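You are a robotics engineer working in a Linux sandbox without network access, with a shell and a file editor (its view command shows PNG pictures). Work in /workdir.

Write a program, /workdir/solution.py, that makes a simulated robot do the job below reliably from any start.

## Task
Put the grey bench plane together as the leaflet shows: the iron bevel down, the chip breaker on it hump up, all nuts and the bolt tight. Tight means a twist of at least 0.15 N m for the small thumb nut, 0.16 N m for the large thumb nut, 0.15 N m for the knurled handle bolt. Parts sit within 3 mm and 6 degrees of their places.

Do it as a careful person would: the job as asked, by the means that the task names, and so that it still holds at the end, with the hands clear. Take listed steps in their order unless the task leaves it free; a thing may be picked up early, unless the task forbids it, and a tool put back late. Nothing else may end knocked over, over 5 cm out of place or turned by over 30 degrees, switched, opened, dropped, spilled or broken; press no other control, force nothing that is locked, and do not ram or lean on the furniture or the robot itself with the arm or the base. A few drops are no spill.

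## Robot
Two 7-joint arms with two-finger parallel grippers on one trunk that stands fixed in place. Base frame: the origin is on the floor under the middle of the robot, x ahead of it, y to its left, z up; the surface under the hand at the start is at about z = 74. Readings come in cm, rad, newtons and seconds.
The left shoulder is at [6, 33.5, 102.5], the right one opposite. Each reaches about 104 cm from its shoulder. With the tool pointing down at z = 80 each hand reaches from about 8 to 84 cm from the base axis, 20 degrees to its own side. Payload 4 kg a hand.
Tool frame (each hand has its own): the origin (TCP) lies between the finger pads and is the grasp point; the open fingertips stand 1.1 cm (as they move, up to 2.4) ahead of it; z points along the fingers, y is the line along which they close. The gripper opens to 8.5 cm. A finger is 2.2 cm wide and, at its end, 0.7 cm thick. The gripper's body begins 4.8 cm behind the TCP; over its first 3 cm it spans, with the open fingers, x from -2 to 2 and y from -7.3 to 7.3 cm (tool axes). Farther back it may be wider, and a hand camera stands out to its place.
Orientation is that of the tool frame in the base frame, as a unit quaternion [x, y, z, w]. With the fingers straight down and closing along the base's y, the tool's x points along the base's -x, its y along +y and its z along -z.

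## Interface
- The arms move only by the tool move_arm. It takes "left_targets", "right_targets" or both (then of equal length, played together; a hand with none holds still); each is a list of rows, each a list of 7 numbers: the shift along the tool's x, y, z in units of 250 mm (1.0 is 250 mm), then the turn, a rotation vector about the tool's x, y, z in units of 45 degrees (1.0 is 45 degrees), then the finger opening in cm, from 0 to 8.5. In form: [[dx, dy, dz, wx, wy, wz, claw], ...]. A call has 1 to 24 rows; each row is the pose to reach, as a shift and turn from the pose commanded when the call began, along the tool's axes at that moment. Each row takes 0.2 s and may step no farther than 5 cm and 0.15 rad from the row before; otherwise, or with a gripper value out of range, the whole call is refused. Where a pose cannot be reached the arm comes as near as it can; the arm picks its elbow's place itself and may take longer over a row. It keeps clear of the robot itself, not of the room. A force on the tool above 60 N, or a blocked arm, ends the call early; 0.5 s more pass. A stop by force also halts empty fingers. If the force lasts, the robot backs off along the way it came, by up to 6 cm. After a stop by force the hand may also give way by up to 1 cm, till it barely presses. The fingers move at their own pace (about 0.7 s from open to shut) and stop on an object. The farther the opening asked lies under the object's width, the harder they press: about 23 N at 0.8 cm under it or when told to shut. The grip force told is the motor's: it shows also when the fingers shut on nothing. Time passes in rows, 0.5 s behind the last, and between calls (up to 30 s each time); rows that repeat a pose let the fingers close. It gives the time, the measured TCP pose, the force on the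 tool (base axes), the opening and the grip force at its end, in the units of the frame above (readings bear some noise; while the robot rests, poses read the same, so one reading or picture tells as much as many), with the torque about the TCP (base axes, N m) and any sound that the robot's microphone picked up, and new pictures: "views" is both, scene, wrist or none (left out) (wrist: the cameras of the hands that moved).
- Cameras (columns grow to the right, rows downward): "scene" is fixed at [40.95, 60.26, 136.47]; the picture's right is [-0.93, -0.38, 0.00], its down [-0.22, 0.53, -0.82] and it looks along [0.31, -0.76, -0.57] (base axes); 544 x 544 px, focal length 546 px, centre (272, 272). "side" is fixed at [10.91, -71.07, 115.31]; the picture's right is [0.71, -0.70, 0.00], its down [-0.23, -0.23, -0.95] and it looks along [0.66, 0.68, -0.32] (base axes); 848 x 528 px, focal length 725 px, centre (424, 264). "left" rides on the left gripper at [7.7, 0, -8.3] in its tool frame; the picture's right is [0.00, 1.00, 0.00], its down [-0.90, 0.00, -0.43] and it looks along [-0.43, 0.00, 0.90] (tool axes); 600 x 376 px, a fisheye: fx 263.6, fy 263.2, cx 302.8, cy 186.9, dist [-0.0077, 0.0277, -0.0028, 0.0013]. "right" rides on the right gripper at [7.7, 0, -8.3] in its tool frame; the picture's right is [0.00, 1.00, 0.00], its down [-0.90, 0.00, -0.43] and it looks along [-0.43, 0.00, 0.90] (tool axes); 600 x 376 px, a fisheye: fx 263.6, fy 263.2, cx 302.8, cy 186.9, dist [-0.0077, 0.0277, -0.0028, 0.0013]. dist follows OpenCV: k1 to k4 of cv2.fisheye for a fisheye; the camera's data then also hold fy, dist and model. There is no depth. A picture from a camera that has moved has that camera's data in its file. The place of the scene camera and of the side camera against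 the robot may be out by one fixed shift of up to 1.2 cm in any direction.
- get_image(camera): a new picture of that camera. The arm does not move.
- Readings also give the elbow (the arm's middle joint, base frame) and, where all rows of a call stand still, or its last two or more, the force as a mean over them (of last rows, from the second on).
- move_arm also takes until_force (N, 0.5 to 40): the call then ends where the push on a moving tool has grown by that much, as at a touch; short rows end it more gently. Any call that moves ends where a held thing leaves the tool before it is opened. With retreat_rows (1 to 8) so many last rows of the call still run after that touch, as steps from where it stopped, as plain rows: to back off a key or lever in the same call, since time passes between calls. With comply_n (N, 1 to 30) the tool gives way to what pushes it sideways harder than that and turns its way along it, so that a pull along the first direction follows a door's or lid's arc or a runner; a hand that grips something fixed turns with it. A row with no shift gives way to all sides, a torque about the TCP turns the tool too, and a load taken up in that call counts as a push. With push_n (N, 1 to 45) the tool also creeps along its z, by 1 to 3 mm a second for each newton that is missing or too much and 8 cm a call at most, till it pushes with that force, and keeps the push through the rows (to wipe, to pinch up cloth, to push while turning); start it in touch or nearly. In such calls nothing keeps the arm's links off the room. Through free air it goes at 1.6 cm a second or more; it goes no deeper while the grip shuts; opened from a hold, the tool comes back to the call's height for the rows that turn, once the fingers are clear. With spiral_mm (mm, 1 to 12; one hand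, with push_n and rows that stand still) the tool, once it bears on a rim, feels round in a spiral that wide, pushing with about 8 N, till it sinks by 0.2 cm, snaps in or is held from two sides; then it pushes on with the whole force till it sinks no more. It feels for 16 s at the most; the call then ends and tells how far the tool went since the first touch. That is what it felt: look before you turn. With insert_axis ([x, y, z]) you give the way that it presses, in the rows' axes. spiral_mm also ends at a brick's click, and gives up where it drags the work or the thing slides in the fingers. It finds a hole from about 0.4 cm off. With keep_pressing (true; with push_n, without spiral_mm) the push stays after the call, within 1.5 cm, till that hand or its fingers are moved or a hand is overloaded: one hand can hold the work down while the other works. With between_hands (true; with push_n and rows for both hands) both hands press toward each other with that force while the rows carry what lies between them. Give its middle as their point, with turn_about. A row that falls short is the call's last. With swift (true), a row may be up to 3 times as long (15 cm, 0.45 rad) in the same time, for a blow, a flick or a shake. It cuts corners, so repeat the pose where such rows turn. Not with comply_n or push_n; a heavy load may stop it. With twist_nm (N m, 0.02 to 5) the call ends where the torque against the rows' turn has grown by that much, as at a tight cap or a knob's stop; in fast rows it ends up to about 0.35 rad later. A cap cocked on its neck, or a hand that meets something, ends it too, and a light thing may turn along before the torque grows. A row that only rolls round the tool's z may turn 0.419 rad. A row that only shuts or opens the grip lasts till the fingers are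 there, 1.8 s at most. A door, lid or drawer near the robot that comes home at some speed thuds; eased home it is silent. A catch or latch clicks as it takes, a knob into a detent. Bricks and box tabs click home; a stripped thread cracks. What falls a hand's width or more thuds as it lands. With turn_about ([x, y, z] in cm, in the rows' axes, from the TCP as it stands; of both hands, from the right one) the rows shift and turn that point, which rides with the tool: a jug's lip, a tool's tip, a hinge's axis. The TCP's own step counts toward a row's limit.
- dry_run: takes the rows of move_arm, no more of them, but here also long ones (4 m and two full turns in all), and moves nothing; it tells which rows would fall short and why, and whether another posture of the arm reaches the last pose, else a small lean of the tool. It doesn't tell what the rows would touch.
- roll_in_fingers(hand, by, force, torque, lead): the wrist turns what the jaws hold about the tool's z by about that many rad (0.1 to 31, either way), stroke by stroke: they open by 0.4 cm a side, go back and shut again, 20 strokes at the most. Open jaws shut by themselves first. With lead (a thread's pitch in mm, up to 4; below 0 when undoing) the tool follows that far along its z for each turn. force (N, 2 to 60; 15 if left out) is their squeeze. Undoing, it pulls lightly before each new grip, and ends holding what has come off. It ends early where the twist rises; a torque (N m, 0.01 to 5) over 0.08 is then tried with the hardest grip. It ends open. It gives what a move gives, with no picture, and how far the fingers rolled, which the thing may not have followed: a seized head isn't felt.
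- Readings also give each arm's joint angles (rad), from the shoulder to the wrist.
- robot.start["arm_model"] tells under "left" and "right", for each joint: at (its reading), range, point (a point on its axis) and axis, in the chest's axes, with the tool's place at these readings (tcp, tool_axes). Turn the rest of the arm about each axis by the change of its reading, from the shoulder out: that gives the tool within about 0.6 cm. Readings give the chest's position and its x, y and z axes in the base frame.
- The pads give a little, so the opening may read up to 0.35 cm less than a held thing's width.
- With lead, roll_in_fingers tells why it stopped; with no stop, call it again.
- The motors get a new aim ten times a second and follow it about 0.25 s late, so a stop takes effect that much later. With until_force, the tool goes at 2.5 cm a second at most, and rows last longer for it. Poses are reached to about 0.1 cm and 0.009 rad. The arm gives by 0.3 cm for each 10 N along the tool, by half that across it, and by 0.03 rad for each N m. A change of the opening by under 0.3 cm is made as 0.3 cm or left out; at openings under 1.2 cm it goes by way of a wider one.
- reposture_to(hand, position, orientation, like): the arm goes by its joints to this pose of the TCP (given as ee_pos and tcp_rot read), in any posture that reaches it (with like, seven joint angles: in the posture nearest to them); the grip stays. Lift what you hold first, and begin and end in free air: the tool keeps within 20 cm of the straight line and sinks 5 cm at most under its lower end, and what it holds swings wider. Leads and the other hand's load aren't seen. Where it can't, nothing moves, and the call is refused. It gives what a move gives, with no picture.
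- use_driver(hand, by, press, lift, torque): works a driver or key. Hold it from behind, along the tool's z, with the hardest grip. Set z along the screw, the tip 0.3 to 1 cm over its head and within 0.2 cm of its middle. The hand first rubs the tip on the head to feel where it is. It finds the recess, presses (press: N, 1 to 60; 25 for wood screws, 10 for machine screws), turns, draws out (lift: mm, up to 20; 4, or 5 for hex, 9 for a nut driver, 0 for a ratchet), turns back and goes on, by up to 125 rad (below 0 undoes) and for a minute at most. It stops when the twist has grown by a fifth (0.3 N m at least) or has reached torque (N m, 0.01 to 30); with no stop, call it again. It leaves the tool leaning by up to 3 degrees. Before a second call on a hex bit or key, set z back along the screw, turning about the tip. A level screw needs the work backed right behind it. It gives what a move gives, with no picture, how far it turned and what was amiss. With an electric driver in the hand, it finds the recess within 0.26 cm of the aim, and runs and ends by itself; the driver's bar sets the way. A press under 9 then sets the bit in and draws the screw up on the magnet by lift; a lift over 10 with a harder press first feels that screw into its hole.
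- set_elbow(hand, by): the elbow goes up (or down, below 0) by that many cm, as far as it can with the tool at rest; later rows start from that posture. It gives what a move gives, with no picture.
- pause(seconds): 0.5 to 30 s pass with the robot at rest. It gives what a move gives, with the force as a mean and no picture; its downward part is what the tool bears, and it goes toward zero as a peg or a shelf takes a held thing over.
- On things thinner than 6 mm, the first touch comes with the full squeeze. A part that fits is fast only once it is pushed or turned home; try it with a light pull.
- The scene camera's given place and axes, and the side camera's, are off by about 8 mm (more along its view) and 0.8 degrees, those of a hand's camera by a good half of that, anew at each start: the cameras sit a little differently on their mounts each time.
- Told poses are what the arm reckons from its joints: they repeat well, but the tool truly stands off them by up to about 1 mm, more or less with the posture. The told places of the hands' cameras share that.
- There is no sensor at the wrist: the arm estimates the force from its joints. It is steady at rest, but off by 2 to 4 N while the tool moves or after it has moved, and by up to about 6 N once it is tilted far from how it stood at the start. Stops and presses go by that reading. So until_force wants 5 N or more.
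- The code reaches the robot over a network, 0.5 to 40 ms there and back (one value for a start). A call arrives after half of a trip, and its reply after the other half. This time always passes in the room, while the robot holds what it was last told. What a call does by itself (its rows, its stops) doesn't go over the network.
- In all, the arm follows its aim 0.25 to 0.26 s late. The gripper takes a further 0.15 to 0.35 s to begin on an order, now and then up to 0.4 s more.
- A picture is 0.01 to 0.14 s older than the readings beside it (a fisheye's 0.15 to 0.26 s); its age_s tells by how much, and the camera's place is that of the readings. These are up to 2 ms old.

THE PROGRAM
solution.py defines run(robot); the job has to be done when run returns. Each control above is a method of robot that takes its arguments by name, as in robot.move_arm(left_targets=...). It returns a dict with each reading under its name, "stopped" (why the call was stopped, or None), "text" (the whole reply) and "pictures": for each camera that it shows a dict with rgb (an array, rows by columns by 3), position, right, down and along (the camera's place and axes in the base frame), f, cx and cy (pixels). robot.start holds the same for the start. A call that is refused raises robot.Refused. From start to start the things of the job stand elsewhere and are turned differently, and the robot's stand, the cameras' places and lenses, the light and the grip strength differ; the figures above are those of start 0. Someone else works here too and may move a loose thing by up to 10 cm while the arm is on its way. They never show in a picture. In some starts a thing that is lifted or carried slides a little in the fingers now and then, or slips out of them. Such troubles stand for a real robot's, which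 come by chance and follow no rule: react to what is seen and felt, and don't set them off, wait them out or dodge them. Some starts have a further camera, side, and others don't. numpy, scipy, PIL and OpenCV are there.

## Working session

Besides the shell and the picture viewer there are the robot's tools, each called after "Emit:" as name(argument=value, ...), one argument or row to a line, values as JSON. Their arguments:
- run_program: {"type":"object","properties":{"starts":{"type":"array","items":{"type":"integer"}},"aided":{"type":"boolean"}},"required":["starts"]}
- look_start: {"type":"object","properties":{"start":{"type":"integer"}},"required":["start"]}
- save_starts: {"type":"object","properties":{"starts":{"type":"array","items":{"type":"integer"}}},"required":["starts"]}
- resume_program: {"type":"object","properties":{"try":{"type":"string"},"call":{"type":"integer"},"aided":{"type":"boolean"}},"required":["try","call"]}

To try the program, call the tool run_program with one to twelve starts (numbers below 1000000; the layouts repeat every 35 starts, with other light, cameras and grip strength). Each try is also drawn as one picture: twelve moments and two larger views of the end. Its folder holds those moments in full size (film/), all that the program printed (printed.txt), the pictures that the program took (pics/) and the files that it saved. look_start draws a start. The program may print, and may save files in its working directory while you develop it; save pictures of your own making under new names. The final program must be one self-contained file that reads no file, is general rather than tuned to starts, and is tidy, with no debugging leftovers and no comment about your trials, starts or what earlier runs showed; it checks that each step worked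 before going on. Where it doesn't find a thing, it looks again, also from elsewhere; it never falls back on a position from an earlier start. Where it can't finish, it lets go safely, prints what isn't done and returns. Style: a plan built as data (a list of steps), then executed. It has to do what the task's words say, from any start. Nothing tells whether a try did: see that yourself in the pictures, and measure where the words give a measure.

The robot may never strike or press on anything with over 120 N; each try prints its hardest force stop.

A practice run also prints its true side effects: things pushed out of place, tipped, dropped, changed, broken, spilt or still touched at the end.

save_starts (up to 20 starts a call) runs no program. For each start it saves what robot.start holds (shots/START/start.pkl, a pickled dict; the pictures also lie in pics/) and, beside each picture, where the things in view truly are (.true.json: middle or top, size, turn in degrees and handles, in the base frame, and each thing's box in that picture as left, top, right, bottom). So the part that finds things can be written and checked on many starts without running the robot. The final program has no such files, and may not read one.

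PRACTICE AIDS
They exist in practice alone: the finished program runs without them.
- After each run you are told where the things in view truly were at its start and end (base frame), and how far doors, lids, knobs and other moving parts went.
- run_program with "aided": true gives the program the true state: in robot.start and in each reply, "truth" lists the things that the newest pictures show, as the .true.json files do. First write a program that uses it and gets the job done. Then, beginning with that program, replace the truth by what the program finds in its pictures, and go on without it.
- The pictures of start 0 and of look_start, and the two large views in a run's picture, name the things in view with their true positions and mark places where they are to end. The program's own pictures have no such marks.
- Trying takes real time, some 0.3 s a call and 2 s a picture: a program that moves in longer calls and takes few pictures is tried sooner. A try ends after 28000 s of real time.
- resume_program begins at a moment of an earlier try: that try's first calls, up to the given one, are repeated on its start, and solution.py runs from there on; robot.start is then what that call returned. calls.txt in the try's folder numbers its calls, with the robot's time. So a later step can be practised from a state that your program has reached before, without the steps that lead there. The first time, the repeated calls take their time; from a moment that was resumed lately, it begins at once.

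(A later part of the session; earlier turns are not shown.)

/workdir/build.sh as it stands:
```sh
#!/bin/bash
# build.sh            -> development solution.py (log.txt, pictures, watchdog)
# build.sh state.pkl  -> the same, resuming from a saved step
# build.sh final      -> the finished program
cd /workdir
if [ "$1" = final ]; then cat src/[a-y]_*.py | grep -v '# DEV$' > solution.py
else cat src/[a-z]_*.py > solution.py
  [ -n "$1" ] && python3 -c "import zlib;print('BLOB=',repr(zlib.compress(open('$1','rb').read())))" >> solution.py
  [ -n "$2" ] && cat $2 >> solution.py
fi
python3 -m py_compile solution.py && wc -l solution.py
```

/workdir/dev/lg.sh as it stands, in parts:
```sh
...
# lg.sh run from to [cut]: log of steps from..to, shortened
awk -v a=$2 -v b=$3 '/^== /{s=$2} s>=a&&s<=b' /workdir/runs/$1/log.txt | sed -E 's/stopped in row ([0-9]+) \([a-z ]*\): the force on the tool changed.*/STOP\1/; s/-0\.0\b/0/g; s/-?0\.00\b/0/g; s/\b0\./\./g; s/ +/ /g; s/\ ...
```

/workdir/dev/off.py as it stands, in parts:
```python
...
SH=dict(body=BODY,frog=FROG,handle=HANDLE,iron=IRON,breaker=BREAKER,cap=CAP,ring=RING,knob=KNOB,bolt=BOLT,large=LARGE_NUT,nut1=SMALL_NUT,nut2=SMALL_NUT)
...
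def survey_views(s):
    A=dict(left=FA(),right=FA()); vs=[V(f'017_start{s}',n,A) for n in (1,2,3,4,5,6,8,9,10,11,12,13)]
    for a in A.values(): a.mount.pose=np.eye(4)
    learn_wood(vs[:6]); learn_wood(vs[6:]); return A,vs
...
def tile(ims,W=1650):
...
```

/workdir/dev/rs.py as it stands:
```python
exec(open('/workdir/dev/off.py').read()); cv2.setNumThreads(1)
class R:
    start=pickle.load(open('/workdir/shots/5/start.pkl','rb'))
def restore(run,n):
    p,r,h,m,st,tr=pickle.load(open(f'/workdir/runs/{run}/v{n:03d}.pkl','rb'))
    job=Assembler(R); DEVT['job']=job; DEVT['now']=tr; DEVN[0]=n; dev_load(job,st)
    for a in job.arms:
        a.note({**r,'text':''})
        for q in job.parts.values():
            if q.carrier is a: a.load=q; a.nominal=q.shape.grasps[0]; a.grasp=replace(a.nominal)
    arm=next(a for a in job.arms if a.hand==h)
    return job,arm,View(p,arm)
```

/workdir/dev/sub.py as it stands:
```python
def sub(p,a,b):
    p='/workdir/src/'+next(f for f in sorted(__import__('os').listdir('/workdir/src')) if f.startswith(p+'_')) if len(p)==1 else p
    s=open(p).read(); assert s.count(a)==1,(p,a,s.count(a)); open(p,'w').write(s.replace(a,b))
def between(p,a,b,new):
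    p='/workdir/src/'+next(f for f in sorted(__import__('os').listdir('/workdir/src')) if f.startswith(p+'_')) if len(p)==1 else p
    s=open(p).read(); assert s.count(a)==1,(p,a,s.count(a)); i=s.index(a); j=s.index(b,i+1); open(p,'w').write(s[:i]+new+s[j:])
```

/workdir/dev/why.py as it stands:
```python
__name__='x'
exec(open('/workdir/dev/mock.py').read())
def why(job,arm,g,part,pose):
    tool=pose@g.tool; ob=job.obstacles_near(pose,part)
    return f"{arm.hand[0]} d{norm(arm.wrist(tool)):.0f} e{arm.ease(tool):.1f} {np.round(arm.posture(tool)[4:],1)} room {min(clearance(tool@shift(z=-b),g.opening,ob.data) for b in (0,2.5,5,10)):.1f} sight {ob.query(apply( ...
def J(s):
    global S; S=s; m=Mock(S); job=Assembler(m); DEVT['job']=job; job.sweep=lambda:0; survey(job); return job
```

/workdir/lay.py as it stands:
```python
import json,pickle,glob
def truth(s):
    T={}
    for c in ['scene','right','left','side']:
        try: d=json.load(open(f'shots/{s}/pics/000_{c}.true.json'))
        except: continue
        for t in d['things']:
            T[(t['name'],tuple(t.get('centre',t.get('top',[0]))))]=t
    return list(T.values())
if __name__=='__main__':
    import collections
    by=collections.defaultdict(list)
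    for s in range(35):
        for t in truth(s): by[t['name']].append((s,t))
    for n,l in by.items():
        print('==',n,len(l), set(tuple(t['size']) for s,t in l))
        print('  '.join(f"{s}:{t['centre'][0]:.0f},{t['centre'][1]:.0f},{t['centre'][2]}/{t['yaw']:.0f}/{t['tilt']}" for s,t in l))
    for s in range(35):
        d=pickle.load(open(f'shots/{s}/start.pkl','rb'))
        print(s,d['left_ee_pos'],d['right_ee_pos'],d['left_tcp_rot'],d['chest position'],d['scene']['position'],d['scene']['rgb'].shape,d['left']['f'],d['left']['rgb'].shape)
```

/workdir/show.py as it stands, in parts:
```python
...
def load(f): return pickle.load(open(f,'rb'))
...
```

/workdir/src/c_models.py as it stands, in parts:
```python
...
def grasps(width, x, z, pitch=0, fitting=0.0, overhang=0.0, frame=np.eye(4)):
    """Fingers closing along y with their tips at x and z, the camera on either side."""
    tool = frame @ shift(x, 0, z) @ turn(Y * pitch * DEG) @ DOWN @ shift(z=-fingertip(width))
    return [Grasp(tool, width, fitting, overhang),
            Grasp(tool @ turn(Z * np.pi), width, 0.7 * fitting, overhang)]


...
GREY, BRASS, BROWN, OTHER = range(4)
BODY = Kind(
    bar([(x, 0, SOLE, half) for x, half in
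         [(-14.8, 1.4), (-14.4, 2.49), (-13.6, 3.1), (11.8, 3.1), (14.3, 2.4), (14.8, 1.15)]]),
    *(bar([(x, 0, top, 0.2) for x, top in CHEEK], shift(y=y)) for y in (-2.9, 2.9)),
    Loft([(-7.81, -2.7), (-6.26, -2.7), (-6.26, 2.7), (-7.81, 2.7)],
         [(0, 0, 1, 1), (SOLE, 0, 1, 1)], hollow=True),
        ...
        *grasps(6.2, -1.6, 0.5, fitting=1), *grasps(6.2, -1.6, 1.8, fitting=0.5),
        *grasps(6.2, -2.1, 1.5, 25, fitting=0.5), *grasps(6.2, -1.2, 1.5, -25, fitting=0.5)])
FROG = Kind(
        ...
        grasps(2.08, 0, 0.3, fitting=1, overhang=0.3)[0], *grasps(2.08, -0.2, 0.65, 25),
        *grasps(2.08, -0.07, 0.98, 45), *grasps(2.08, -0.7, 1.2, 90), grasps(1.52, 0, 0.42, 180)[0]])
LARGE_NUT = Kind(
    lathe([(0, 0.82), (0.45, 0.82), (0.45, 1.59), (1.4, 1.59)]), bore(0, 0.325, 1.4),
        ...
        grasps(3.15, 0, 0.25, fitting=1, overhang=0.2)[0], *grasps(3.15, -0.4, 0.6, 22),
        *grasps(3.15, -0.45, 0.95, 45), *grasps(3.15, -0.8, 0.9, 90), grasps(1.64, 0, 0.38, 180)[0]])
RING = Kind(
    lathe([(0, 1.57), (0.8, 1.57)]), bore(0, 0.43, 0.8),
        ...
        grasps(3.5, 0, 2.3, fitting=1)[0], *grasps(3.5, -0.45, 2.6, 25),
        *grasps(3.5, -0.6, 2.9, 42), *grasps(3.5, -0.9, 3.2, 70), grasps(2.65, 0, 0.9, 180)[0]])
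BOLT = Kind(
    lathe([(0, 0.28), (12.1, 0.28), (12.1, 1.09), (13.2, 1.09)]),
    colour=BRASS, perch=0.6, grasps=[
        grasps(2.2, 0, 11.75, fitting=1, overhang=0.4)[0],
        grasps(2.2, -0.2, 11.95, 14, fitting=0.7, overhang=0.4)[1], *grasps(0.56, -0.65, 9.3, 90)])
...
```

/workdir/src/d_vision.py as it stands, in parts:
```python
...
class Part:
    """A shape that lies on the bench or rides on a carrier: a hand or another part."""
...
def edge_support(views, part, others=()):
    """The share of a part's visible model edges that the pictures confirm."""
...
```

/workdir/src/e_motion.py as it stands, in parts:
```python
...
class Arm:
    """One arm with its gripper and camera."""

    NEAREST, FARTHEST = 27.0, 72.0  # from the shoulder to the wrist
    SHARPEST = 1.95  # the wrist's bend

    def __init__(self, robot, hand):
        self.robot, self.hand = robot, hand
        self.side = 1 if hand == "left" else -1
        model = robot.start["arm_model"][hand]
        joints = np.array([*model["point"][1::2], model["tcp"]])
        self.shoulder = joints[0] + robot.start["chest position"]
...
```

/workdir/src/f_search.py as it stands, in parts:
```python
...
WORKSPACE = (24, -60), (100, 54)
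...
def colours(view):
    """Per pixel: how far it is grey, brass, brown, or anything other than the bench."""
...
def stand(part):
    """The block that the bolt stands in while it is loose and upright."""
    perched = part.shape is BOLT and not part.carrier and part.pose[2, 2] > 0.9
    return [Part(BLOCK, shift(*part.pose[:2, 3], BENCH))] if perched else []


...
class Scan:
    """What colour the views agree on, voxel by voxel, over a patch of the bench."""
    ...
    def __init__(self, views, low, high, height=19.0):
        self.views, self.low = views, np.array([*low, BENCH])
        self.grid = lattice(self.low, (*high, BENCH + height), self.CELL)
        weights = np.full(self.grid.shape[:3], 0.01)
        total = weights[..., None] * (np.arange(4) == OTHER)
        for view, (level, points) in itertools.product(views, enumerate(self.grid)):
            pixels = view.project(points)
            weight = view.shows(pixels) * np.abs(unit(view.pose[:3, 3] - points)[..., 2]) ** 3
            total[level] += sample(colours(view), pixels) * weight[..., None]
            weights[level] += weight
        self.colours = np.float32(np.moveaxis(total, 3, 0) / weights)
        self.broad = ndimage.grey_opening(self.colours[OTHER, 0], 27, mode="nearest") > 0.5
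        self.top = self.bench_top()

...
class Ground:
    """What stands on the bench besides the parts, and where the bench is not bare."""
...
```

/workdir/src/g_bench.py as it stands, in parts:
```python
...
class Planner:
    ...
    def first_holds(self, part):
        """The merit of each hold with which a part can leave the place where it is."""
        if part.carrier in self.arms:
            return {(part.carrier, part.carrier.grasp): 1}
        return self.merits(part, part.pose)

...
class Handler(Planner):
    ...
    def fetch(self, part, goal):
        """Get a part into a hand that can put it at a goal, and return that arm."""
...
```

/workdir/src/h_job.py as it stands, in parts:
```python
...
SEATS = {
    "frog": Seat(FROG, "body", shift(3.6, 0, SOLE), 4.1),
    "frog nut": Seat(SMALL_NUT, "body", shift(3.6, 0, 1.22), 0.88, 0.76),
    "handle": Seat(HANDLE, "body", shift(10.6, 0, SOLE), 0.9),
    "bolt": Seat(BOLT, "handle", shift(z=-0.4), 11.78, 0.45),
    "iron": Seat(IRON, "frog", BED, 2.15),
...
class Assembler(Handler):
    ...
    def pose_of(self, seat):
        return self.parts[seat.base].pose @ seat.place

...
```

```bash
cd /workdir && cat dev/resurvey.py | head -30; cat > /tmp/t.py <<'E'
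exec(open('/workdir/dev/off.py').read())
ims=[]
for s in (58,63):
    P,ms,g=pickle.load(open(f'/workdir/dev/det{s}.pkl','rb')); A,vs=survey_views(s)
    print(type(ms), ms.keys() if isinstance(ms,dict) else len(ms))
    for h in A: A[h].mount.pose=ms[h]
    scan=Scan(vs,*WORKSPACE); parts=[Part(SH[n],p) for n,p in P.items()]; G=Ground(scan,parts+stand(Part(BOLT,P['bolt'])))
    for m in (scan.colours[OTHER,0],scan.broad*1.,np.sqrt((G.heights+1)/28)):
        ims.append(cv2.resize(cv2.applyColorMap(np.uint8(255*m.clip(0,1))[::-1,::-1],cv2.COLORMAP_JET),None,fx=1.8,fy=1.8))
tile(ims)
E
OMP_NUM_THREADS=1 python3 /tmp/t.py
```

```text
# replays Handler.survey on saved views: python dev/resurvey.py 025_start7 ...
exec(open('/workdir/dev/off.py').read()); cv2.setNumThreads(1)
import io,contextlib
def resurvey(run):
    S=int(run.split('start')[1]); A=dict(left=FA(),right=FA()); vs=[V(run,n,A) for n in range(1,19)]
    class R: start=pickle.load(open(f'/workdir/shots/{S%35}/start.pkl','rb'))
    job=Assembler(R); job.arms=[A['right'],A['left']]
    for a in job.arms: a.reposture=lambda p:True; a.home=None; a.mount.pose=np.eye(4)
    job.sweep=lambda:vs[:12]; job.look_round=lambda arm,p:[v for v in vs[12:] if v.arm is arm]
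    o=io.StringIO(); t0=time.time()
    with contextlib.redirect_stdout(o): job.survey()
    T=from_truth(truth(S%35)); L=[l.split()[1:3] for l in o.getvalue().split('\n') if 'find' in l]
    order=sorted(job.parts,key=lambda n:-len(job.parts[n].shape.skin))[1:]
    print(S,round(time.time()-t0),*[f"{n}:{l[0]}/{l[1]}/"+('LOST' if job.parts[n].lost else f"{min(norm(job.parts[n].middle-t.middle) for t in T.values() if t.shape is job.parts[n].shape):.1f}")+('' if job.parts[n].pose[2,2]>.99 else f'/z{job.parts[n].pose[2,2]:.1f}') for n,l in zip(order,L)],flush=True)
    return job,vs
if __name__=='__main__':
    for r in sys.argv[1:]:
        job,vs=resurvey(r)
        for _ in range(2): fit_mounts(vs,job.body)
<class 'list'> 2Traceback (most recent call last):
  File "/tmp/t.py", line 6, in <module>
    for h in A: A[h].mount.pose=ms[h]
                                ~~^^^
TypeError: list indices must be integers or slices, not str
```

View /tmp/a.png

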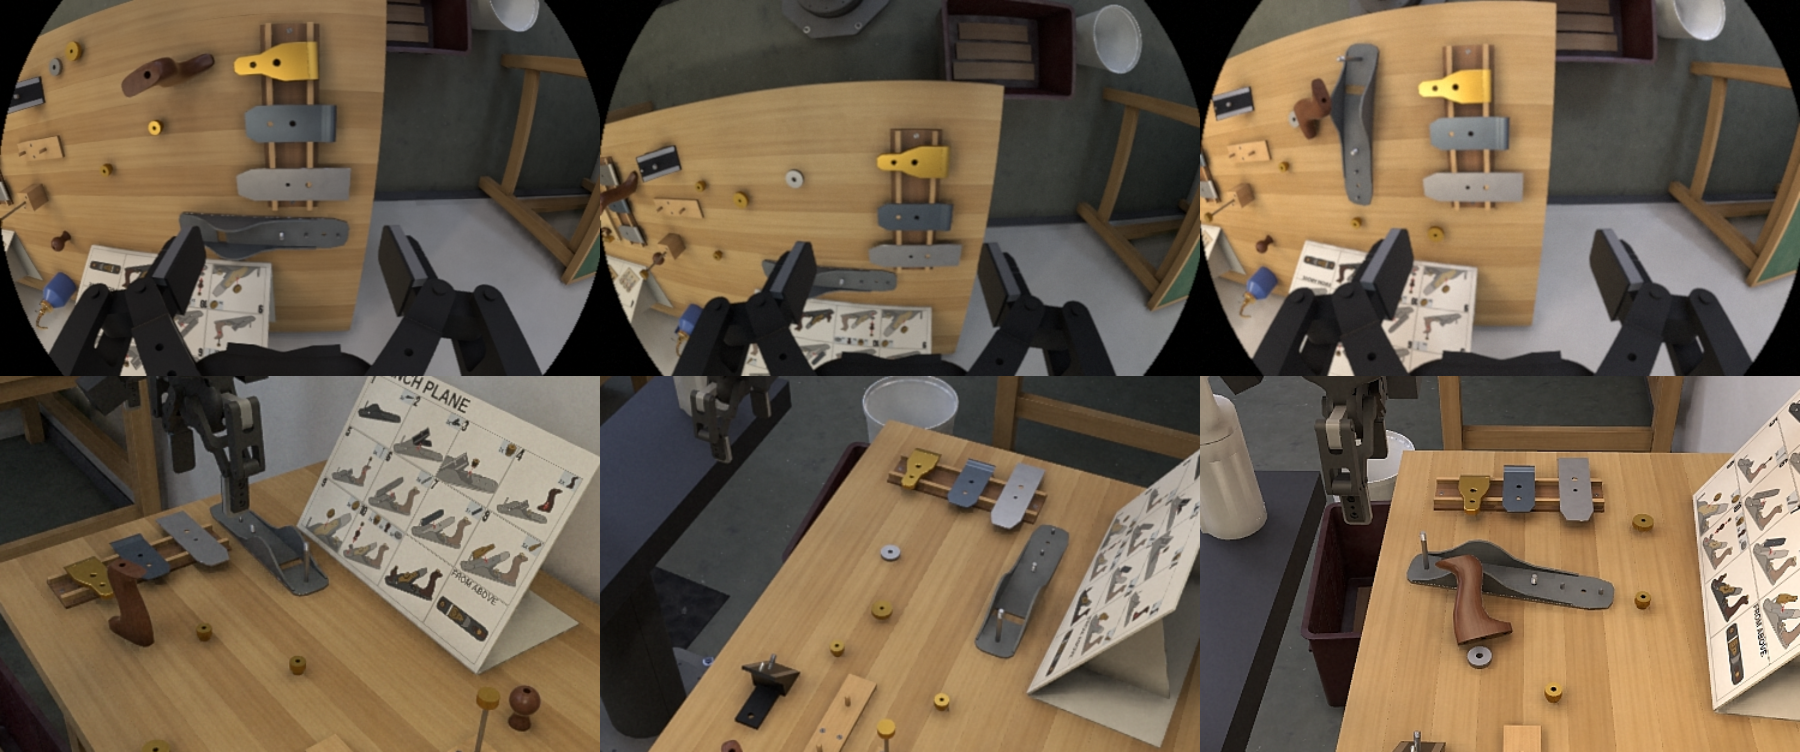

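```bash
cd /workdir && python3 - <<'E'
s=open('/tmp/t.py').read()
s=s.replace("    for h in A: A[h].mount.pose=ms[h]\n","""    b=Part(BODY,P['body']); r=[]
    for o in (ms,ms[::-1]):
        A['left'].mount.pose,A['right'].mount.pose=o; r.append(edge_support(vs,b))
    A['left'].mount.pose,A['right'].mount.pose=ms if r[0]>r[1] else ms[::-1]
""").replace("    for m in (scan","    pickle.dump((P,ms,dict(points=G.points,taken=G.taken)),open(f'/workdir/dev/det{s}.pkl','wb'))\n    for m in (scan")
open('/workdir/dev/reground.py','w').write(s)
E
OMP_NUM_THREADS=1 python3 dev/reground.py
```

```text
<class 'list'> 2
<class 'list'> 2
```

View /tmp/a.png

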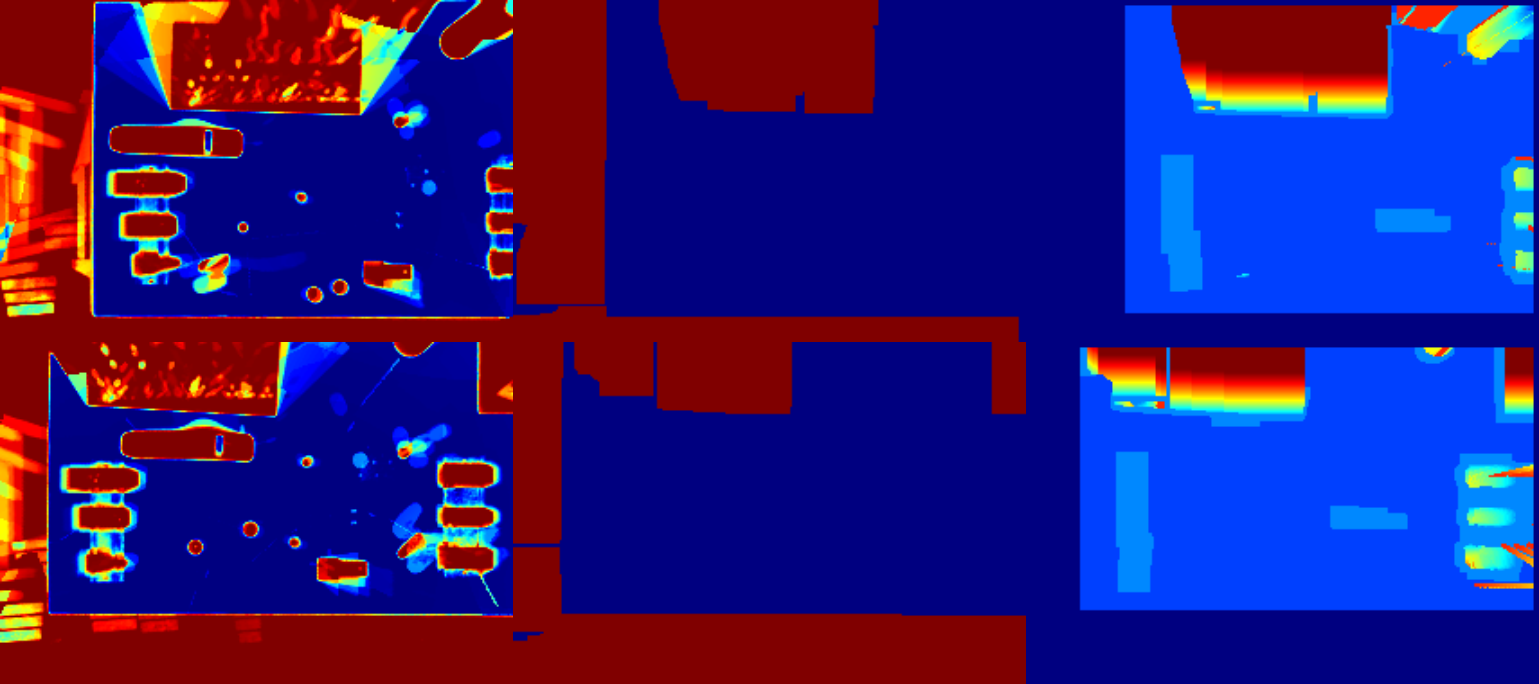

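```bash
cd /workdir && cat > /tmp/e.py <<'E'
exec(open('/workdir/dev/sub.py').read())
sub('f','''        self.broad = ndimage.grey_opening(self.colours[OTHER, 0], 27, mode="nearest") > 0.5
''','''        covered = ndimage.uniform_filter(self.colours[OTHER, 0], 5)
        self.broad = ndimage.grey_opening(covered, 27, mode="nearest") > 0.5
''')
sub('e','27.0, 72.0','27.0, 72.6')
sub('c','*grasps(6.2, -2.1, 1.5, 25, fitting=0.5), *grasps(6.2, -1.2, 1.5, -25, fitting=0.5)','*grasps(6.2, -2.2, 1.4, 28, fitting=0.5), *grasps(6.2, -1.1, 1.4, -28, fitting=0.5)')
sub('c','*grasps(3.5, -0.9, 3.2, 70), grasps','*grasps(3.5, -0.9, 3.2, 70), *grasps(3.5, -0.9, 3.9, 110),\n        grasps')
sub('c','*grasps(2.08, -0.7, 1.2, 90), grasps','*grasps(2.08, -0.7, 1.2, 90),\n        *grasps(2.08, -0.07, 1.0, 135), grasps')
sub('c','*grasps(3.15, -0.8, 0.9, 90), grasps','*grasps(3.15, -0.8, 0.9, 90),\n        *grasps(3.15, -0.45, 0.6, 135), grasps')
E
python3 /tmp/e.py; export OMP_NUM_THREADS=1
sed -i "s/for s in (58,63):/for s in map(int,sys.argv[1:]):/; /print(type/d" dev/reground.py; ls dev/det*.pkl | tr '\n' ' '
(python3 dev/reground.py 58 63 53 69 50 & python3 dev/reground.py 37 54 62 68; wait)
cat > /tmp/t.py <<'E'
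exec(open('/workdir/dev/why.py').read())
for s in (28,23):
    job=J(s); print(s,np.round(list(job.first_holds(job.body).values()),2))
job=J(18); p=job.parts['knob']; t=time.time(); job.fetch(p,job.pose_of(SEATS['knob'])); print(time.time()-t)
E
python3 /tmp/t.py; ./build.sh
```

```text
dev/det37.pkl dev/det50.pkl dev/det53.pkl dev/det54.pkl dev/det58.pkl dev/det62.pkl dev/det63.pkl dev/det68.pkl dev/det69.pkl 28 [0.   0.   0.   0.   0.   0.   0.   0.   0.   0.   0.   0.   0.22 0.22 0.   0.  ]
23 [0.   0.   0.   0.   0.   0.   0.75 0.74 0.87 0.88 0.88 0.9  0.88 0.87 0.   0.  ]
   route right g7 0.91*0.22 of 0.85 ('[54.86 -2.13 97.78|-17.0 -69.3 -96.5]', True)
   9s grab F [0. 0. 0.] gap 3.5 35.0 
   21s grab F [0. 0. 0.] gap 3.5 35.0 
   route left g10 1.00*0.92 of 0.92 False
16.628637075424194
1911 solution.py
```

```bash
cd /workdir
export OMP_NUM_THREADS=1; nohup nice -n 19 python3 dev/mock.py 0 1 2 3 4 5 6 7 8 9 10 12 14 16 19 20 21 22 23 24 25 26 27 28 29 30 31 32 33 > /tmp/mall.txt 2>&1 &
echo started
```

```text
started
```

Emit:
run_program(
  starts=[50,63,69,53],
  aided=true,
)

```text
start 50: the program ran to its end; ended at 1259 s after 647 calls; force stops 0; side effects: np knob is still touched; picture: runs/027_start50/film.png
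truly, at the start (base frame, cm): grey plane body middle [64.2, -9.8, 77.6], turned 75.0 degrees; plane frog middle [49.5, -31.8, 75.2], turned -90.0 degrees; plane handle middle [47.6, -4.3, 79.7], turned 4.0 degrees; new plane iron middle [69.0, 20.2, 75.7], turned -90.0 degrees; blued chip breaker middle [60.0, 20.1, 75.9], turned -90.0 degrees; brass lever cap middle [53.3, 19.7, 76.0], turned -91.0 degrees; steel knob ring middle [78.4, -28.3, 74.4], turned 57.0 degrees; plane knob middle [88.8, -28.4, 76.6], turned -16.0 degrees; small thumb nut middle [45.2, 13.9, 74.9], turned -127.0 degrees; knurled handle bolt middle [71.0, -38.5, 81.2], turned -90.0 degrees; large thumb nut middle [53.4, -19.6, 74.7], turned -37.0 degrees; small thumb nut middle [56.1, -32.2, 74.9], turned -49.0 degrees; wide chip breaker middle [52.0, -59.0, 75.6], turned -90.0 degrees
truly, at the end (base frame, cm): grey plane body middle [61.4, -5.6, 77.6], turned -91.0 degrees; plane frog middle [61.4, -4.7, 75.7], turned -91.0 degrees; plane handle middle [61.2, -16.1, 80.2], turned -91.0 degrees; new plane iron middle [61.4, -4.6, 79.9], turned -91.0 degrees; blued chip breaker middle [61.4, -2.9, 78.8], turned -91.0 degrees; brass lever cap middle [61.5, -2.5, 79.0], turned -91.0 degrees; steel knob ring middle [61.5, 6.6, 74.9], turned 14.0 degrees; plane knob middle [49.8, -2.3, 89.9], turned -57.0 degrees; small thumb nut middle [45.2, 13.9, 74.9], turned -127.0 degrees; knurled handle bolt middle [61.2, -16.2, 80.7], turned -83.0 degrees; large thumb nut middle [61.5, -1.6, 79.8], turned -103.0 degrees; small thumb nut middle [61.3, -9.2, 76.2], turned 110.0 degrees; plane leaflet middle [93.7, 0.7, 87.3], turned -92.0 degrees
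Trying to lay the lever cap on the chip breaker: it slipped out of the fingers.
Trying to put the knob on the ring: the arm does not get there.
Trying to put the knob on the ring: the arm does not get there.
Trying to put the knob on the ring: the arm does not get there.
Trying to put the knob on the ring: the arm does not get there.
Trying to put the knob on the ring: the arm does not get there.
Trying to put the knob on the ring: the arm does not get there.
Trying to take the hands clear: the arm does not get there.

start 63: the program ran to its end; ended at 1268 s after 617 calls; force stops 0; side effects: none; picture: runs/027_start63/film.png
truly, at the start (base frame, cm): grey plane body middle [76.7, 12.1, 77.6], turned 88.0 degrees; plane frog middle [49.5, -21.8, 75.2], turned -90.0 degrees; plane handle middle [54.8, -37.6, 79.7], turned -46.0 degrees; new plane iron middle [69.0, 30.2, 75.7], turned -90.0 degrees; blued chip breaker middle [60.7, 30.1, 75.9], turned -90.0 degrees; brass lever cap middle [51.0, 29.7, 76.0], turned -90.0 degrees; steel knob ring middle [54.3, 10.2, 74.4], turned -157.0 degrees; plane knob middle [75.2, -35.9, 76.6], turned 93.0 degrees; small thumb nut middle [72.9, -14.2, 74.9], turned 158.0 degrees; knurled handle bolt middle [71.0, -28.5, 81.2], turned -90.0 degrees; large thumb nut middle [58.2, -1.9, 74.7], turned -46.0 degrees; small thumb nut middle [55.4, -11.4, 74.9], turned -164.0 degrees
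truly, at the end (base frame, cm): grey plane body middle [45.9, 1.7, 77.6], turned -93.0 degrees; plane frog middle [46.0, 2.7, 75.7], turned -93.0 degrees; plane handle middle [45.5, -8.8, 80.2], turned -93.0 degrees; new plane iron middle [46.0, 2.8, 79.9], turned -92.0 degrees; blued chip breaker middle [46.1, 4.5, 78.8], turned -93.0 degrees; brass lever cap middle [46.1, 4.9, 79.0], turned -93.0 degrees; steel knob ring middle [46.5, 13.9, 74.9], turned 170.0 degrees; plane knob middle [49.4, -7.4, 76.6], turned 96.0 degrees; small thumb nut middle [72.9, -14.2, 74.9], turned 158.0 degrees; knurled handle bolt middle [45.4, -8.9, 80.7], turned -57.0 degrees; large thumb nut middle [46.1, 5.7, 79.8], turned -146.0 degrees; small thumb nut middle [45.7, -1.9, 76.2], turned 31.0 degrees; wide chip breaker middle [52.0, -49.0, 75.6], turned -90.0 degrees; narrow chip breaker middle [61.0, -49.0, 75.6], turned -90.0 degrees
Trying to put the knob on the ring: it slipped out of the fingers.
Trying to put the knob on the ring: no hand can get it there.
Trying to put the knob on the ring: no hand can get it there.
Trying to put the knob on the ring: no hand can get it there.
Trying to put the knob on the ring: no hand can get it there.
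Trying to put the knob on the ring: no hand can get it there.
Not done: put the knob on the ring.
Not done: start a small thumb nut on the knob's stud.

start 69: the program ran to its end; ended at 301 s after 128 calls; force stops 0; side effects: none; picture: runs/027_start69/film.png
truly, at the start (base frame, cm): grey plane body middle [48.9, 20.1, 77.6], turned -11.0 degrees; plane frog middle [39.5, -11.8, 75.2], turned -90.0 degrees; plane handle middle [44.3, 13.5, 77.6], turned -161.0 degrees; new plane iron middle [59.0, 40.2, 75.7], turned -90.0 degrees; blued chip breaker middle [50.0, 40.1, 75.9], turned -90.0 degrees; brass lever cap middle [42.8, 38.3, 76.0], turned -90.0 degrees; steel knob ring middle [45.4, 5.9, 74.4], turned -82.0 degrees; plane knob middle [75.3, -17.1, 76.6], turned 60.0 degrees; small thumb nut middle [54.7, 0.0, 74.9], turned 7.0 degrees; knurled handle bolt middle [61.0, -18.5, 81.2], turned -90.0 degrees; large thumb nut middle [69.1, 32.7, 74.7], turned -109.0 degrees; small thumb nut middle [67.2, 16.0, 74.9], turned -4.0 degrees; wide chip breaker middle [42.0, -39.0, 75.6], turned -90.0 degrees
truly, at the end (base frame, cm): grey plane body middle [48.9, 20.1, 77.6], turned -11.0 degrees; plane frog middle [39.5, -11.8, 75.2], turned -90.0 degrees; plane handle middle [43.6, 13.3, 77.6], turned 172.0 degrees; new plane iron middle [59.0, 40.2, 75.7], turned -90.0 degrees; blued chip breaker middle [50.0, 40.1, 75.9], turned -90.0 degrees; brass lever cap middle [42.8, 38.3, 76.0], turned -90.0 degrees; steel knob ring middle [45.4, 5.9, 74.4], turned -82.0 degrees; plane knob middle [75.3, -17.1, 76.6], turned 60.0 degrees; small thumb nut middle [54.7, 0.0, 74.9], turned 7.0 degrees; knurled handle bolt middle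 [61.0, -18.5, 81.2], turned -90.0 degrees; large thumb nut middle [69.1, 32.7, 74.7], turned -109.0 degrees; small thumb nut middle [67.2, 16.0, 74.9], turned -4.0 degrees; wide chip breaker middle [42.0, -39.0, 75.6], turned -90.0 degrees; narrow chip breaker middle [51.0, -39.0, 75.6], turned -90.0 degrees; medium chip breaker middle [60.0, -39.0, 75.6], turned -90.0 degrees
Trying to stand the body within reach: the fingers missed it.
Trying to stand the body within reach: the fingers missed it.
Trying to stand the body within reach: the fingers missed it.
Trying to stand the body within reach: the fingers missed it.
Trying to stand the body within reach: the fingers missed it.
Trying to stand the body within reach: the fingers missed it.
Not done: stand the body within reach.
Not done: seat the frog.

start 53: the program ran to its end; ended at 1137 s after 550 calls; force stops 0; side effects: none; picture: runs/027_start53/film.png
truly, at the start (base frame, cm): grey plane body middle [62.2, 2.9, 77.6], turned -74.0 degrees; plane frog middle [54.5, -21.8, 75.2], turned -90.0 degrees; plane handle middle [49.5, 5.7, 79.7], turned 2.0 degrees; new plane iron middle [74.0, 30.2, 75.7], turned -90.0 degrees; blued chip breaker middle [65.0, 30.1, 75.9], turned -90.0 degrees; brass lever cap middle [55.5, 31.6, 76.0], turned -90.0 degrees; steel knob ring middle [76.8, 4.0, 74.4], turned 114.0 degrees; plane knob middle [73.6, -10.3, 75.6], turned 145.0 degrees; small thumb nut middle [50.7, 21.3, 74.9], turned -130.0 degrees; knurled handle bolt middle [76.0, -28.5, 81.2], turned -90.0 degrees; large thumb nut middle [50.5, -4.9, 74.7], turned -60.0 degrees; small thumb nut middle [50.8, -11.0, 74.9], turned 61.0 degrees
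truly, at the end (base frame, cm): grey plane body middle [62.0, 3.0, 77.6], turned -75.0 degrees; plane frog middle [61.7, 4.0, 75.7], turned -75.0 degrees; plane handle middle [64.7, -7.0, 80.2], turned -75.0 degrees; new plane iron middle [61.7, 4.1, 79.9], turned -75.0 degrees; blued chip breaker middle [61.2, 5.7, 78.8], turned -75.0 degrees; brass lever cap middle [61.1, 6.1, 79.0], turned -75.0 degrees; steel knob ring middle [58.9, 14.9, 74.9], turned 114.0 degrees; plane knob middle [73.6, -10.3, 75.6], turned 145.0 degrees; small thumb nut middle [50.7, 21.3, 74.9], turned -130.0 degrees; knurled handle bolt middle [64.7, -7.2, 80.7], turned -108.0 degrees; large thumb nut middle [60.9, 6.9, 79.8], turned 130.0 degrees; small thumb nut middle [62.9, -0.4, 76.2], turned -53.0 degrees; wide chip breaker middle [57.0, -49.0, 75.6], turned -90.0 degrees
Trying to put the knob on the ring: no hand can get it there.
Trying to put the knob on the ring: no hand can get it there.
Trying to put the knob on the ring: no hand can get it there.
Trying to put the knob on the ring: no hand can get it there.
Trying to put the knob on the ring: no hand can get it there.
Trying to put the knob on the ring: no hand can get it there.
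Not done: put the knob on the ring.
Not done: start a small thumb nut on the knob's stud.
```

```bash
cd /workdir; cat /tmp/mall.txt | cut -c1-230; for s in 50 63 53; do echo "# $s"; grep -E "wrench|catch|SPIRAL|SHORT|BLOCKED|!!" runs/027_start$s/log.txt | sed -E 's/ F \[.*//' | cut -c1-200|head -24; grep "^==" runs/027_start$s/log.txt | tail -1; done
```

```text
0  57s sim 812 pics 109 ease 0.0 R0:0.3 R0:0.8 R4:0.5> R0:1.0 R1:0.4 L0:0.5 L0:0.6 L0:0.2 L0:0.6 R0:0.1> L0:0.2 R2:0.4> L0:0.9 L0:0.9 arcs [0.9, 2.3, 1.9, 2.3]
1  57s sim 769 pics 101 ease 0.0 L0:0.9 R0:0.3 L0:0.4 R0:0.9 R0:0.9 L0:0.7 L0:0.5 L0:0.2 L0:0.6 L0:0.2 R0:0.9 R0:0.8 arcs [0.9, 2.3, 1.6, 2.3]
2  76s sim 751 pics 97 ease 0.1 R0:0.2 L0:0.9 R0:0.9 R0:0.9 L0:0.6 L0:0.4 L0:0.2 L0:0.5 L0:0.1 R0:0.9 R0:0.8 arcs [0.9, 2.3, 1.4, 2.3]
3  106s sim 818 pics 105 ease -2.0 R1:0.7 R0:0.3 R0:0.5 L0:0.9 R0:0.8 L0:0.6 L0:0.5 L0:0.2 L0:0.5 R0:0.2 R3:0.4> L0:0.8 R0:0.5 arcs [0.9, 2.3, 1.5, 2.3]
4  191s sim 804 pics 105 ease 0.0 L0:0.3 L0:0.8 R1:0.7 R0:0.7 L0:0.7 L0:0.5 L0:0.2 L1:0.3> L0:0.6 L0:0.2 R3:0.4> L0:0.9 L0:0.9 arcs [0.9, 2.3, 1.6, 2.3]
5  68s sim 747 pics 97 ease 0.0 L0:0.3 L0:0.9 R1:0.6 R0:0.9 L0:0.6 L0:0.4 L0:0.2 L0:0.5 L0:0.2 R0:0.6 L0:0.9 arcs [0.9, 2.3, 1.4, 2.3]
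6  68s sim 788 pics 101 ease -2.4 R1:0.7 R0:0.2 L0:0.9 R0:0.6 R0:0.9 L0:0.6 L0:0.4 L0:0.2 L0:0.4 R0:0.2 R0:0.9 L0:0.9 arcs [0.9, 2.3, 1.4, 2.3]
7  69s sim 801 pics 105 ease -1.9 L0:0.3 L0:0.5 L11:0.5> L0:1.0 R0:0.6 L0:0.5 L0:0.3 L1:0.2 L0:0.4 L0:0.2 R3:0.4> L0:0.8 L0:0.9 arcs [0.9, 2.3, 1.2, 2.3]
8  60s sim 775 pics 105 ease 0.0 R0:0.6 R0:0.3 R0:0.9 R1:0.7 R0:0.8 L0:0.7 L0:0.6 L0:0.2 L0:0.2 L0:0.2 R2:0.4> L0:0.9 L0:0.9 arcs [0.9, 2.3, 1.8, 2.3]
9  49s sim 769 pics 101 ease 0.0 L0:0.9 L0:0.3 L0:0.8 R0:0.9 R0:0.9 L1:0.3 L1:0.1 L1:0.2 L0:0.2 L0:0.2 R0:0.9 L0:0.9 arcs [0.9, 2.3, 1.4, 2.3]
10  55s sim 798 pics 105 ease -0.4 L0:0.3 L0:0.8 R2:0.3> L0:0.7 R1:0.4 L0:0.7 L0:0.6 L0:0.2 L0:0.6 L0:0.2 R2:0.4> L0:0.9 L0:0.9 arcs [0.9, 2.3, 1.7, 2.3]
12  102s sim 850 pics 113 ease 0.0 L0:0.9 R1:0.2 L0:0.9 L0:0.8 R0:0.8 L0:0.6 L0:0.5 L0:0.2 L0:0.5 R2:0.1> L0:0.2 R0:0.5> L0:0.9 L3:0.3> L0:0.9 arcs [0.9, 2.3, 1.6, 2.3]
14  28s sim 761 pics 97 ease 0.1 R0:0.2 L0:0.9 R1:0.7 R0:0.9 L0:0.6 L0:0.5 L0:0.2 L0:0.5 R0:0.2 R0:0.9 L0:0.8 arcs [0.9, 2.3, 1.5, 2.3]
16  54s sim 807 pics 105 ease 0.0 L0:1.0 L0:0.3 L0:0.9 R0:0.7 R0:0.7 L0:0.6 L0:0.4 L0:0.2 L0:0.4 R2:0.1> L0:0.2 R0:0.6 L0:0.8 arcs [0.9, 2.3, 1.4, 2.3]
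19  13s sim 227 pics 28 ease 0.2 R0:0.3 L0:0.9 R0:0.0 R0:0.0 R0:0.0 R0:0.0 R0:0.0 R0:0.0 arcs [0.9] Trying to set the handle on its pins: no hand can get it there.
20  46s sim 791 pics 105 ease -0.4 R0:0.1 R0:0.3 R1:0.5 R0:0.5 L0:0.7 L0:0.6 L0:0.2 L0:0.6 L0:0.1 R0:0.4> L0:0.9 R0:0.4> L0:0.8 arcs [0.9, 2.3, 1.9, 2.3]
21  76s sim 834 pics 109 ease 0.0 R0:0.2 L0:0.9 R0:0.5 R0:0.8 L0:0.7 L0:0.6 L0:0.2 L0:0.6 R1:0.1> L0:0.2 R0:0.4> L0:0.9 L1:0.4> L0:0.9 arcs [0.9, 2.3, 1.6, 2.3]
22  71s sim 817 pics 109 ease 0.0 L0:1.0 R0:0.3 L3:0.3> L0:0.8 R0:0.7 R0:0.8 L0:0.6 L0:0.4 L0:0.2 L2:0.2> L0:0.5 R0:0.2 R0:0.3 R0:0.8 arcs [0.9, 2.3, 1.4, 2.3]
23  65s sim 757 pics 101 ease 0.0 L0:0.7 R0:0.3 R0:0.9 R0:0.9 R0:0.9 L0:0.7 L0:0.6 L0:0.2 L0:0.6 L0:0.2 R0:0.8 L0:0.9 arcs [0.9, 2.3, 1.7, 2.3]
24  40s sim 739 pics 97 ease 0.1 L0:0.3 L0:0.8 R0:0.9 R0:0.9 L0:0.6 L0:0.4 L0:0.2 L0:0.4 L0:0.2 L0:0.9 L0:0.9 arcs [0.9, 2.3, 1.4, 2.3]
25  49s sim 769 pics 101 ease 0.0 R0:0.3 L0:0.9 R0:1.0 R0:0.9 L0:0.6 L0:0.4 L0:0.2 L0:0.5 L2:0.1> R0:0.2 R0:0.9 R0:0.7 arcs [0.9, 2.3, 1.4, 2.3]
26  82s sim 813 pics 109 ease 0.1 R1:0.1> L0:0.3 L0:0.9 L13:0.4> R0:0.9 R1:0.4 L0:0.6 L0:0.6 L0:0.2 L0:0.6 L0:0.1 R2:0.4> L0:0.9 L0:0.8 arcs [0.9, 2.3, 1.6, 2.3]
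27  75s sim 70 pics 19 ease 0.6 L0:0.3 R0:0.0 R0:0.0 R0:0.0 R0:0.0 R0:0.0 R0:0.0 arcs [] Trying to start a small thumb nut on the frog's stud: no hand can get it there.
28  50s sim 804 pics 105 ease -0.0 L4:0.1 R0:0.3 R0:0.6 R0:0.9 R0:0.8 L1:0.3 L0:0.2 L1:0.2 L0:0.4 R0:0.2 R0:0.7 R1:0.4> L0:0.8 arcs [0.9, 2.3, 1.4, 2.3]
29  32s sim 755 pics 97 ease 0.0 R0:0.3 L0:0.8 R0:0.9 R0:0.9 L0:0.6 L0:0.4 L0:0.2 L0:0.5 L0:0.2 R0:0.9 L0:0.9 arcs [0.9, 2.3, 1.4, 2.3]
30  32s sim 778 pics 105 ease 0.0 L6:0.5 R0:0.1 R0:0.8 R0:0.9 R0:0.7 L0:0.7 L0:0.6 L0:0.2 L0:0.6 L0:0.2 L0:0.9 R1:0.3> L0:0.9 arcs [0.9, 2.3, 1.8, 2.3]
31  22s sim 759 pics 97 ease 0.0 R0:0.3 L0:0.9 R0:0.6 R0:0.9 L0:0.4 L0:0.2 L1:0.2 L0:0.4 R0:0.2 R0:0.9 R0:0.9 arcs [0.9, 2.3, 1.4, 2.3]
32  45s sim 818 pics 109 ease 0.1 L0:1.0 R0:0.3 R0:0.8 R0:0.9 R0:0.8 L0:0.7 L0:0.5 L0:0.2 L0:0.6 R0:0.2 R2:0.4> L0:0.9 R2:0.4> L0:0.9 arcs [0.9, 2.3, 1.6, 2.3]
33  66s sim 799 pics 105 ease -2.0 R1:0.6 L0:0.3 L0:0.9 L0:0.9 R0:0.9 L1:0.4 L1:0.1 L1:0.2 L1:0.2> L0:0.4 L0:0.2 R0:0.8 R0:0.9 arcs [0.9, 2.3, 1.4, 2.3]
# 50
   255s catch None rise 0.00 [-0.02 0.01 0.69|-0.0 -0.1 -5.0]
   482s wrench [0.12 0.12 0.18 0.18 0.18 0.15 0.15 0.15 0.16 0.17 0.12] of 0.128
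   567s catch None rise 0.00 [0.16 -0.02 0.35|-0.3 -0.2 84.8]
   724s wrench [0.08 0.06 0.09 0.04 0.1  0.15 0.17 0.13 0.16 0.13] of 0.132
   831s !! stopped in row 8 (left hand): the held thing left the tool; the commanded pose is now the measured one
   930s catch None rise -0.00 [0.07 0.03 0.62|0.1 -0.3 -20.0]
   1066s wrench [0.2  0.14 0.22] of 0.196
   1187s SHORT [-10.80 -2.58 -6.59|-2.5 0.8 -2.8][ 1.705  0.703  1.208  2.073 -0.873  0.243 -3.081]
   1196s SHORT [-10.18 -2.39 -6.25|-2.4 0.9 -3.0][ 1.7    0.71   1.187  2.079 -0.888  0.227 -3.074]
   1206s SHORT [-10.20 -2.39 -6.25|-2.4 0.8 -3.0][ 1.7    0.71   1.187  2.079 -0.888  0.225 -3.075]
   1216s SHORT [-10.20 -2.39 -6.25|-2.4 0.8 -3.0][ 1.7    0.71   1.187  2.079 -0.888  0.225 -3.075]
   1224s SHORT [-10.20 -2.39 -6.25|-2.4 0.8 -3.0][ 1.7    0.71   1.187  2.079 -0.888  0.225 -3.075]
   1234s SHORT [-10.20 -2.39 -6.25|-2.4 0.8 -3.0][ 1.7    0.71   1.187  2.079 -0.888  0.225 -3.075]
   1238s SHORT [-10.20 -2.39 -6.25|-2.4 0.8 -3.0][ 1.7    0.71   1.187  2.079 -0.888  0.225 -3.075]
   1242s SHORT [-10.20 -2.39 -6.25|-2.4 0.8 -3.0][ 1.7    0.71   1.187  2.079 -0.888  0.225 -3.075]
   1246s SHORT [-10.20 -2.39 -6.25|-2.4 0.8 -3.0][ 1.7    0.71   1.187  2.079 -0.888  0.225 -3.075]
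   1250s SHORT [-10.20 -2.39 -6.25|-2.4 0.8 -3.0][ 1.7    0.71   1.187  2.079 -0.888  0.225 -3.075]
   1254s SHORT [-10.20 -2.39 -6.25|-2.4 0.8 -3.0][ 1.7    0.71   1.187  2.079 -0.888  0.225 -3.075]
   1258s SHORT [-10.20 -2.39 -6.25|-2.4 0.8 -3.0][ 1.7    0.71   1.187  2.079 -0.888  0.225 -3.075]
== 99 take the hands clear t=1255 call=644 real=1832
# 63
   175s SHORT [-5.86 -7.22 -7.46|-4.3 12.5 -41.4][ 0.513  0.848 -0.291  1.155  0.429  1.358 -0.014]
   276s catch None rise -0.01 [-0.05 -0.10 0.66|-0.1 -0.2 -4.6]
   425s wrench FREE [-0.06  0.  ] of 0.132
   464s wrench FREE [0.04 0.03] of 0.134
   596s wrench [0.06 0.12 0.26 0.1  0.17 0.14 0.2  0.11 0.16 0.15] of 0.132
   683s catch None rise 0.14 [0.09 -0.28 0.60|-0.4 0.1 100.1]
   692s catch (0, 0) rise 0.03 [0.26 -0.11 0.50|-0.2 0.0 100.2]
   842s wrench [0.15 0.19 0.15 0.17 0.09 0.1  0.17 0.06 0.18] of 0.140
   1013s catch None rise 0.00 [-0.05 -0.02 0.72|0.0 0.0 115.2]
   1167s wrench [0.52 0.31 0.3 ] of 0.199
   1237s !! stopped in row 15 (right hand): the held thing left the tool; the commanded pose is now the measured one
== 99 take the hands clear t=1258 call=615 real=1767
# 53
   235s catch None rise 0.00 [-0.02 0.01 0.75|-0.0 -0.2 -5.0]
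   461s wrench [0.1  0.12 0.17 0.13 0.14 0.17 0.16 0.21 0.19 0.15 0.2 ] of 0.124
   557s catch None rise 0.02 [-0.04 -0.13 0.39|-0.1 -0.1 -140.2]
   713s wrench [0.09 0.17 0.19 0.18 0.2  0.25 0.19 0.18 0.15] of 0.137
   874s catch None rise 0.00 [-0.01 0.05 0.77|-0.2 -0.1 -20.1]
   1053s wrench [ 0.27 -0.04  0.18  0.14] of 0.188
== 99 take the hands clear t=1128 call=548 real=1605
```

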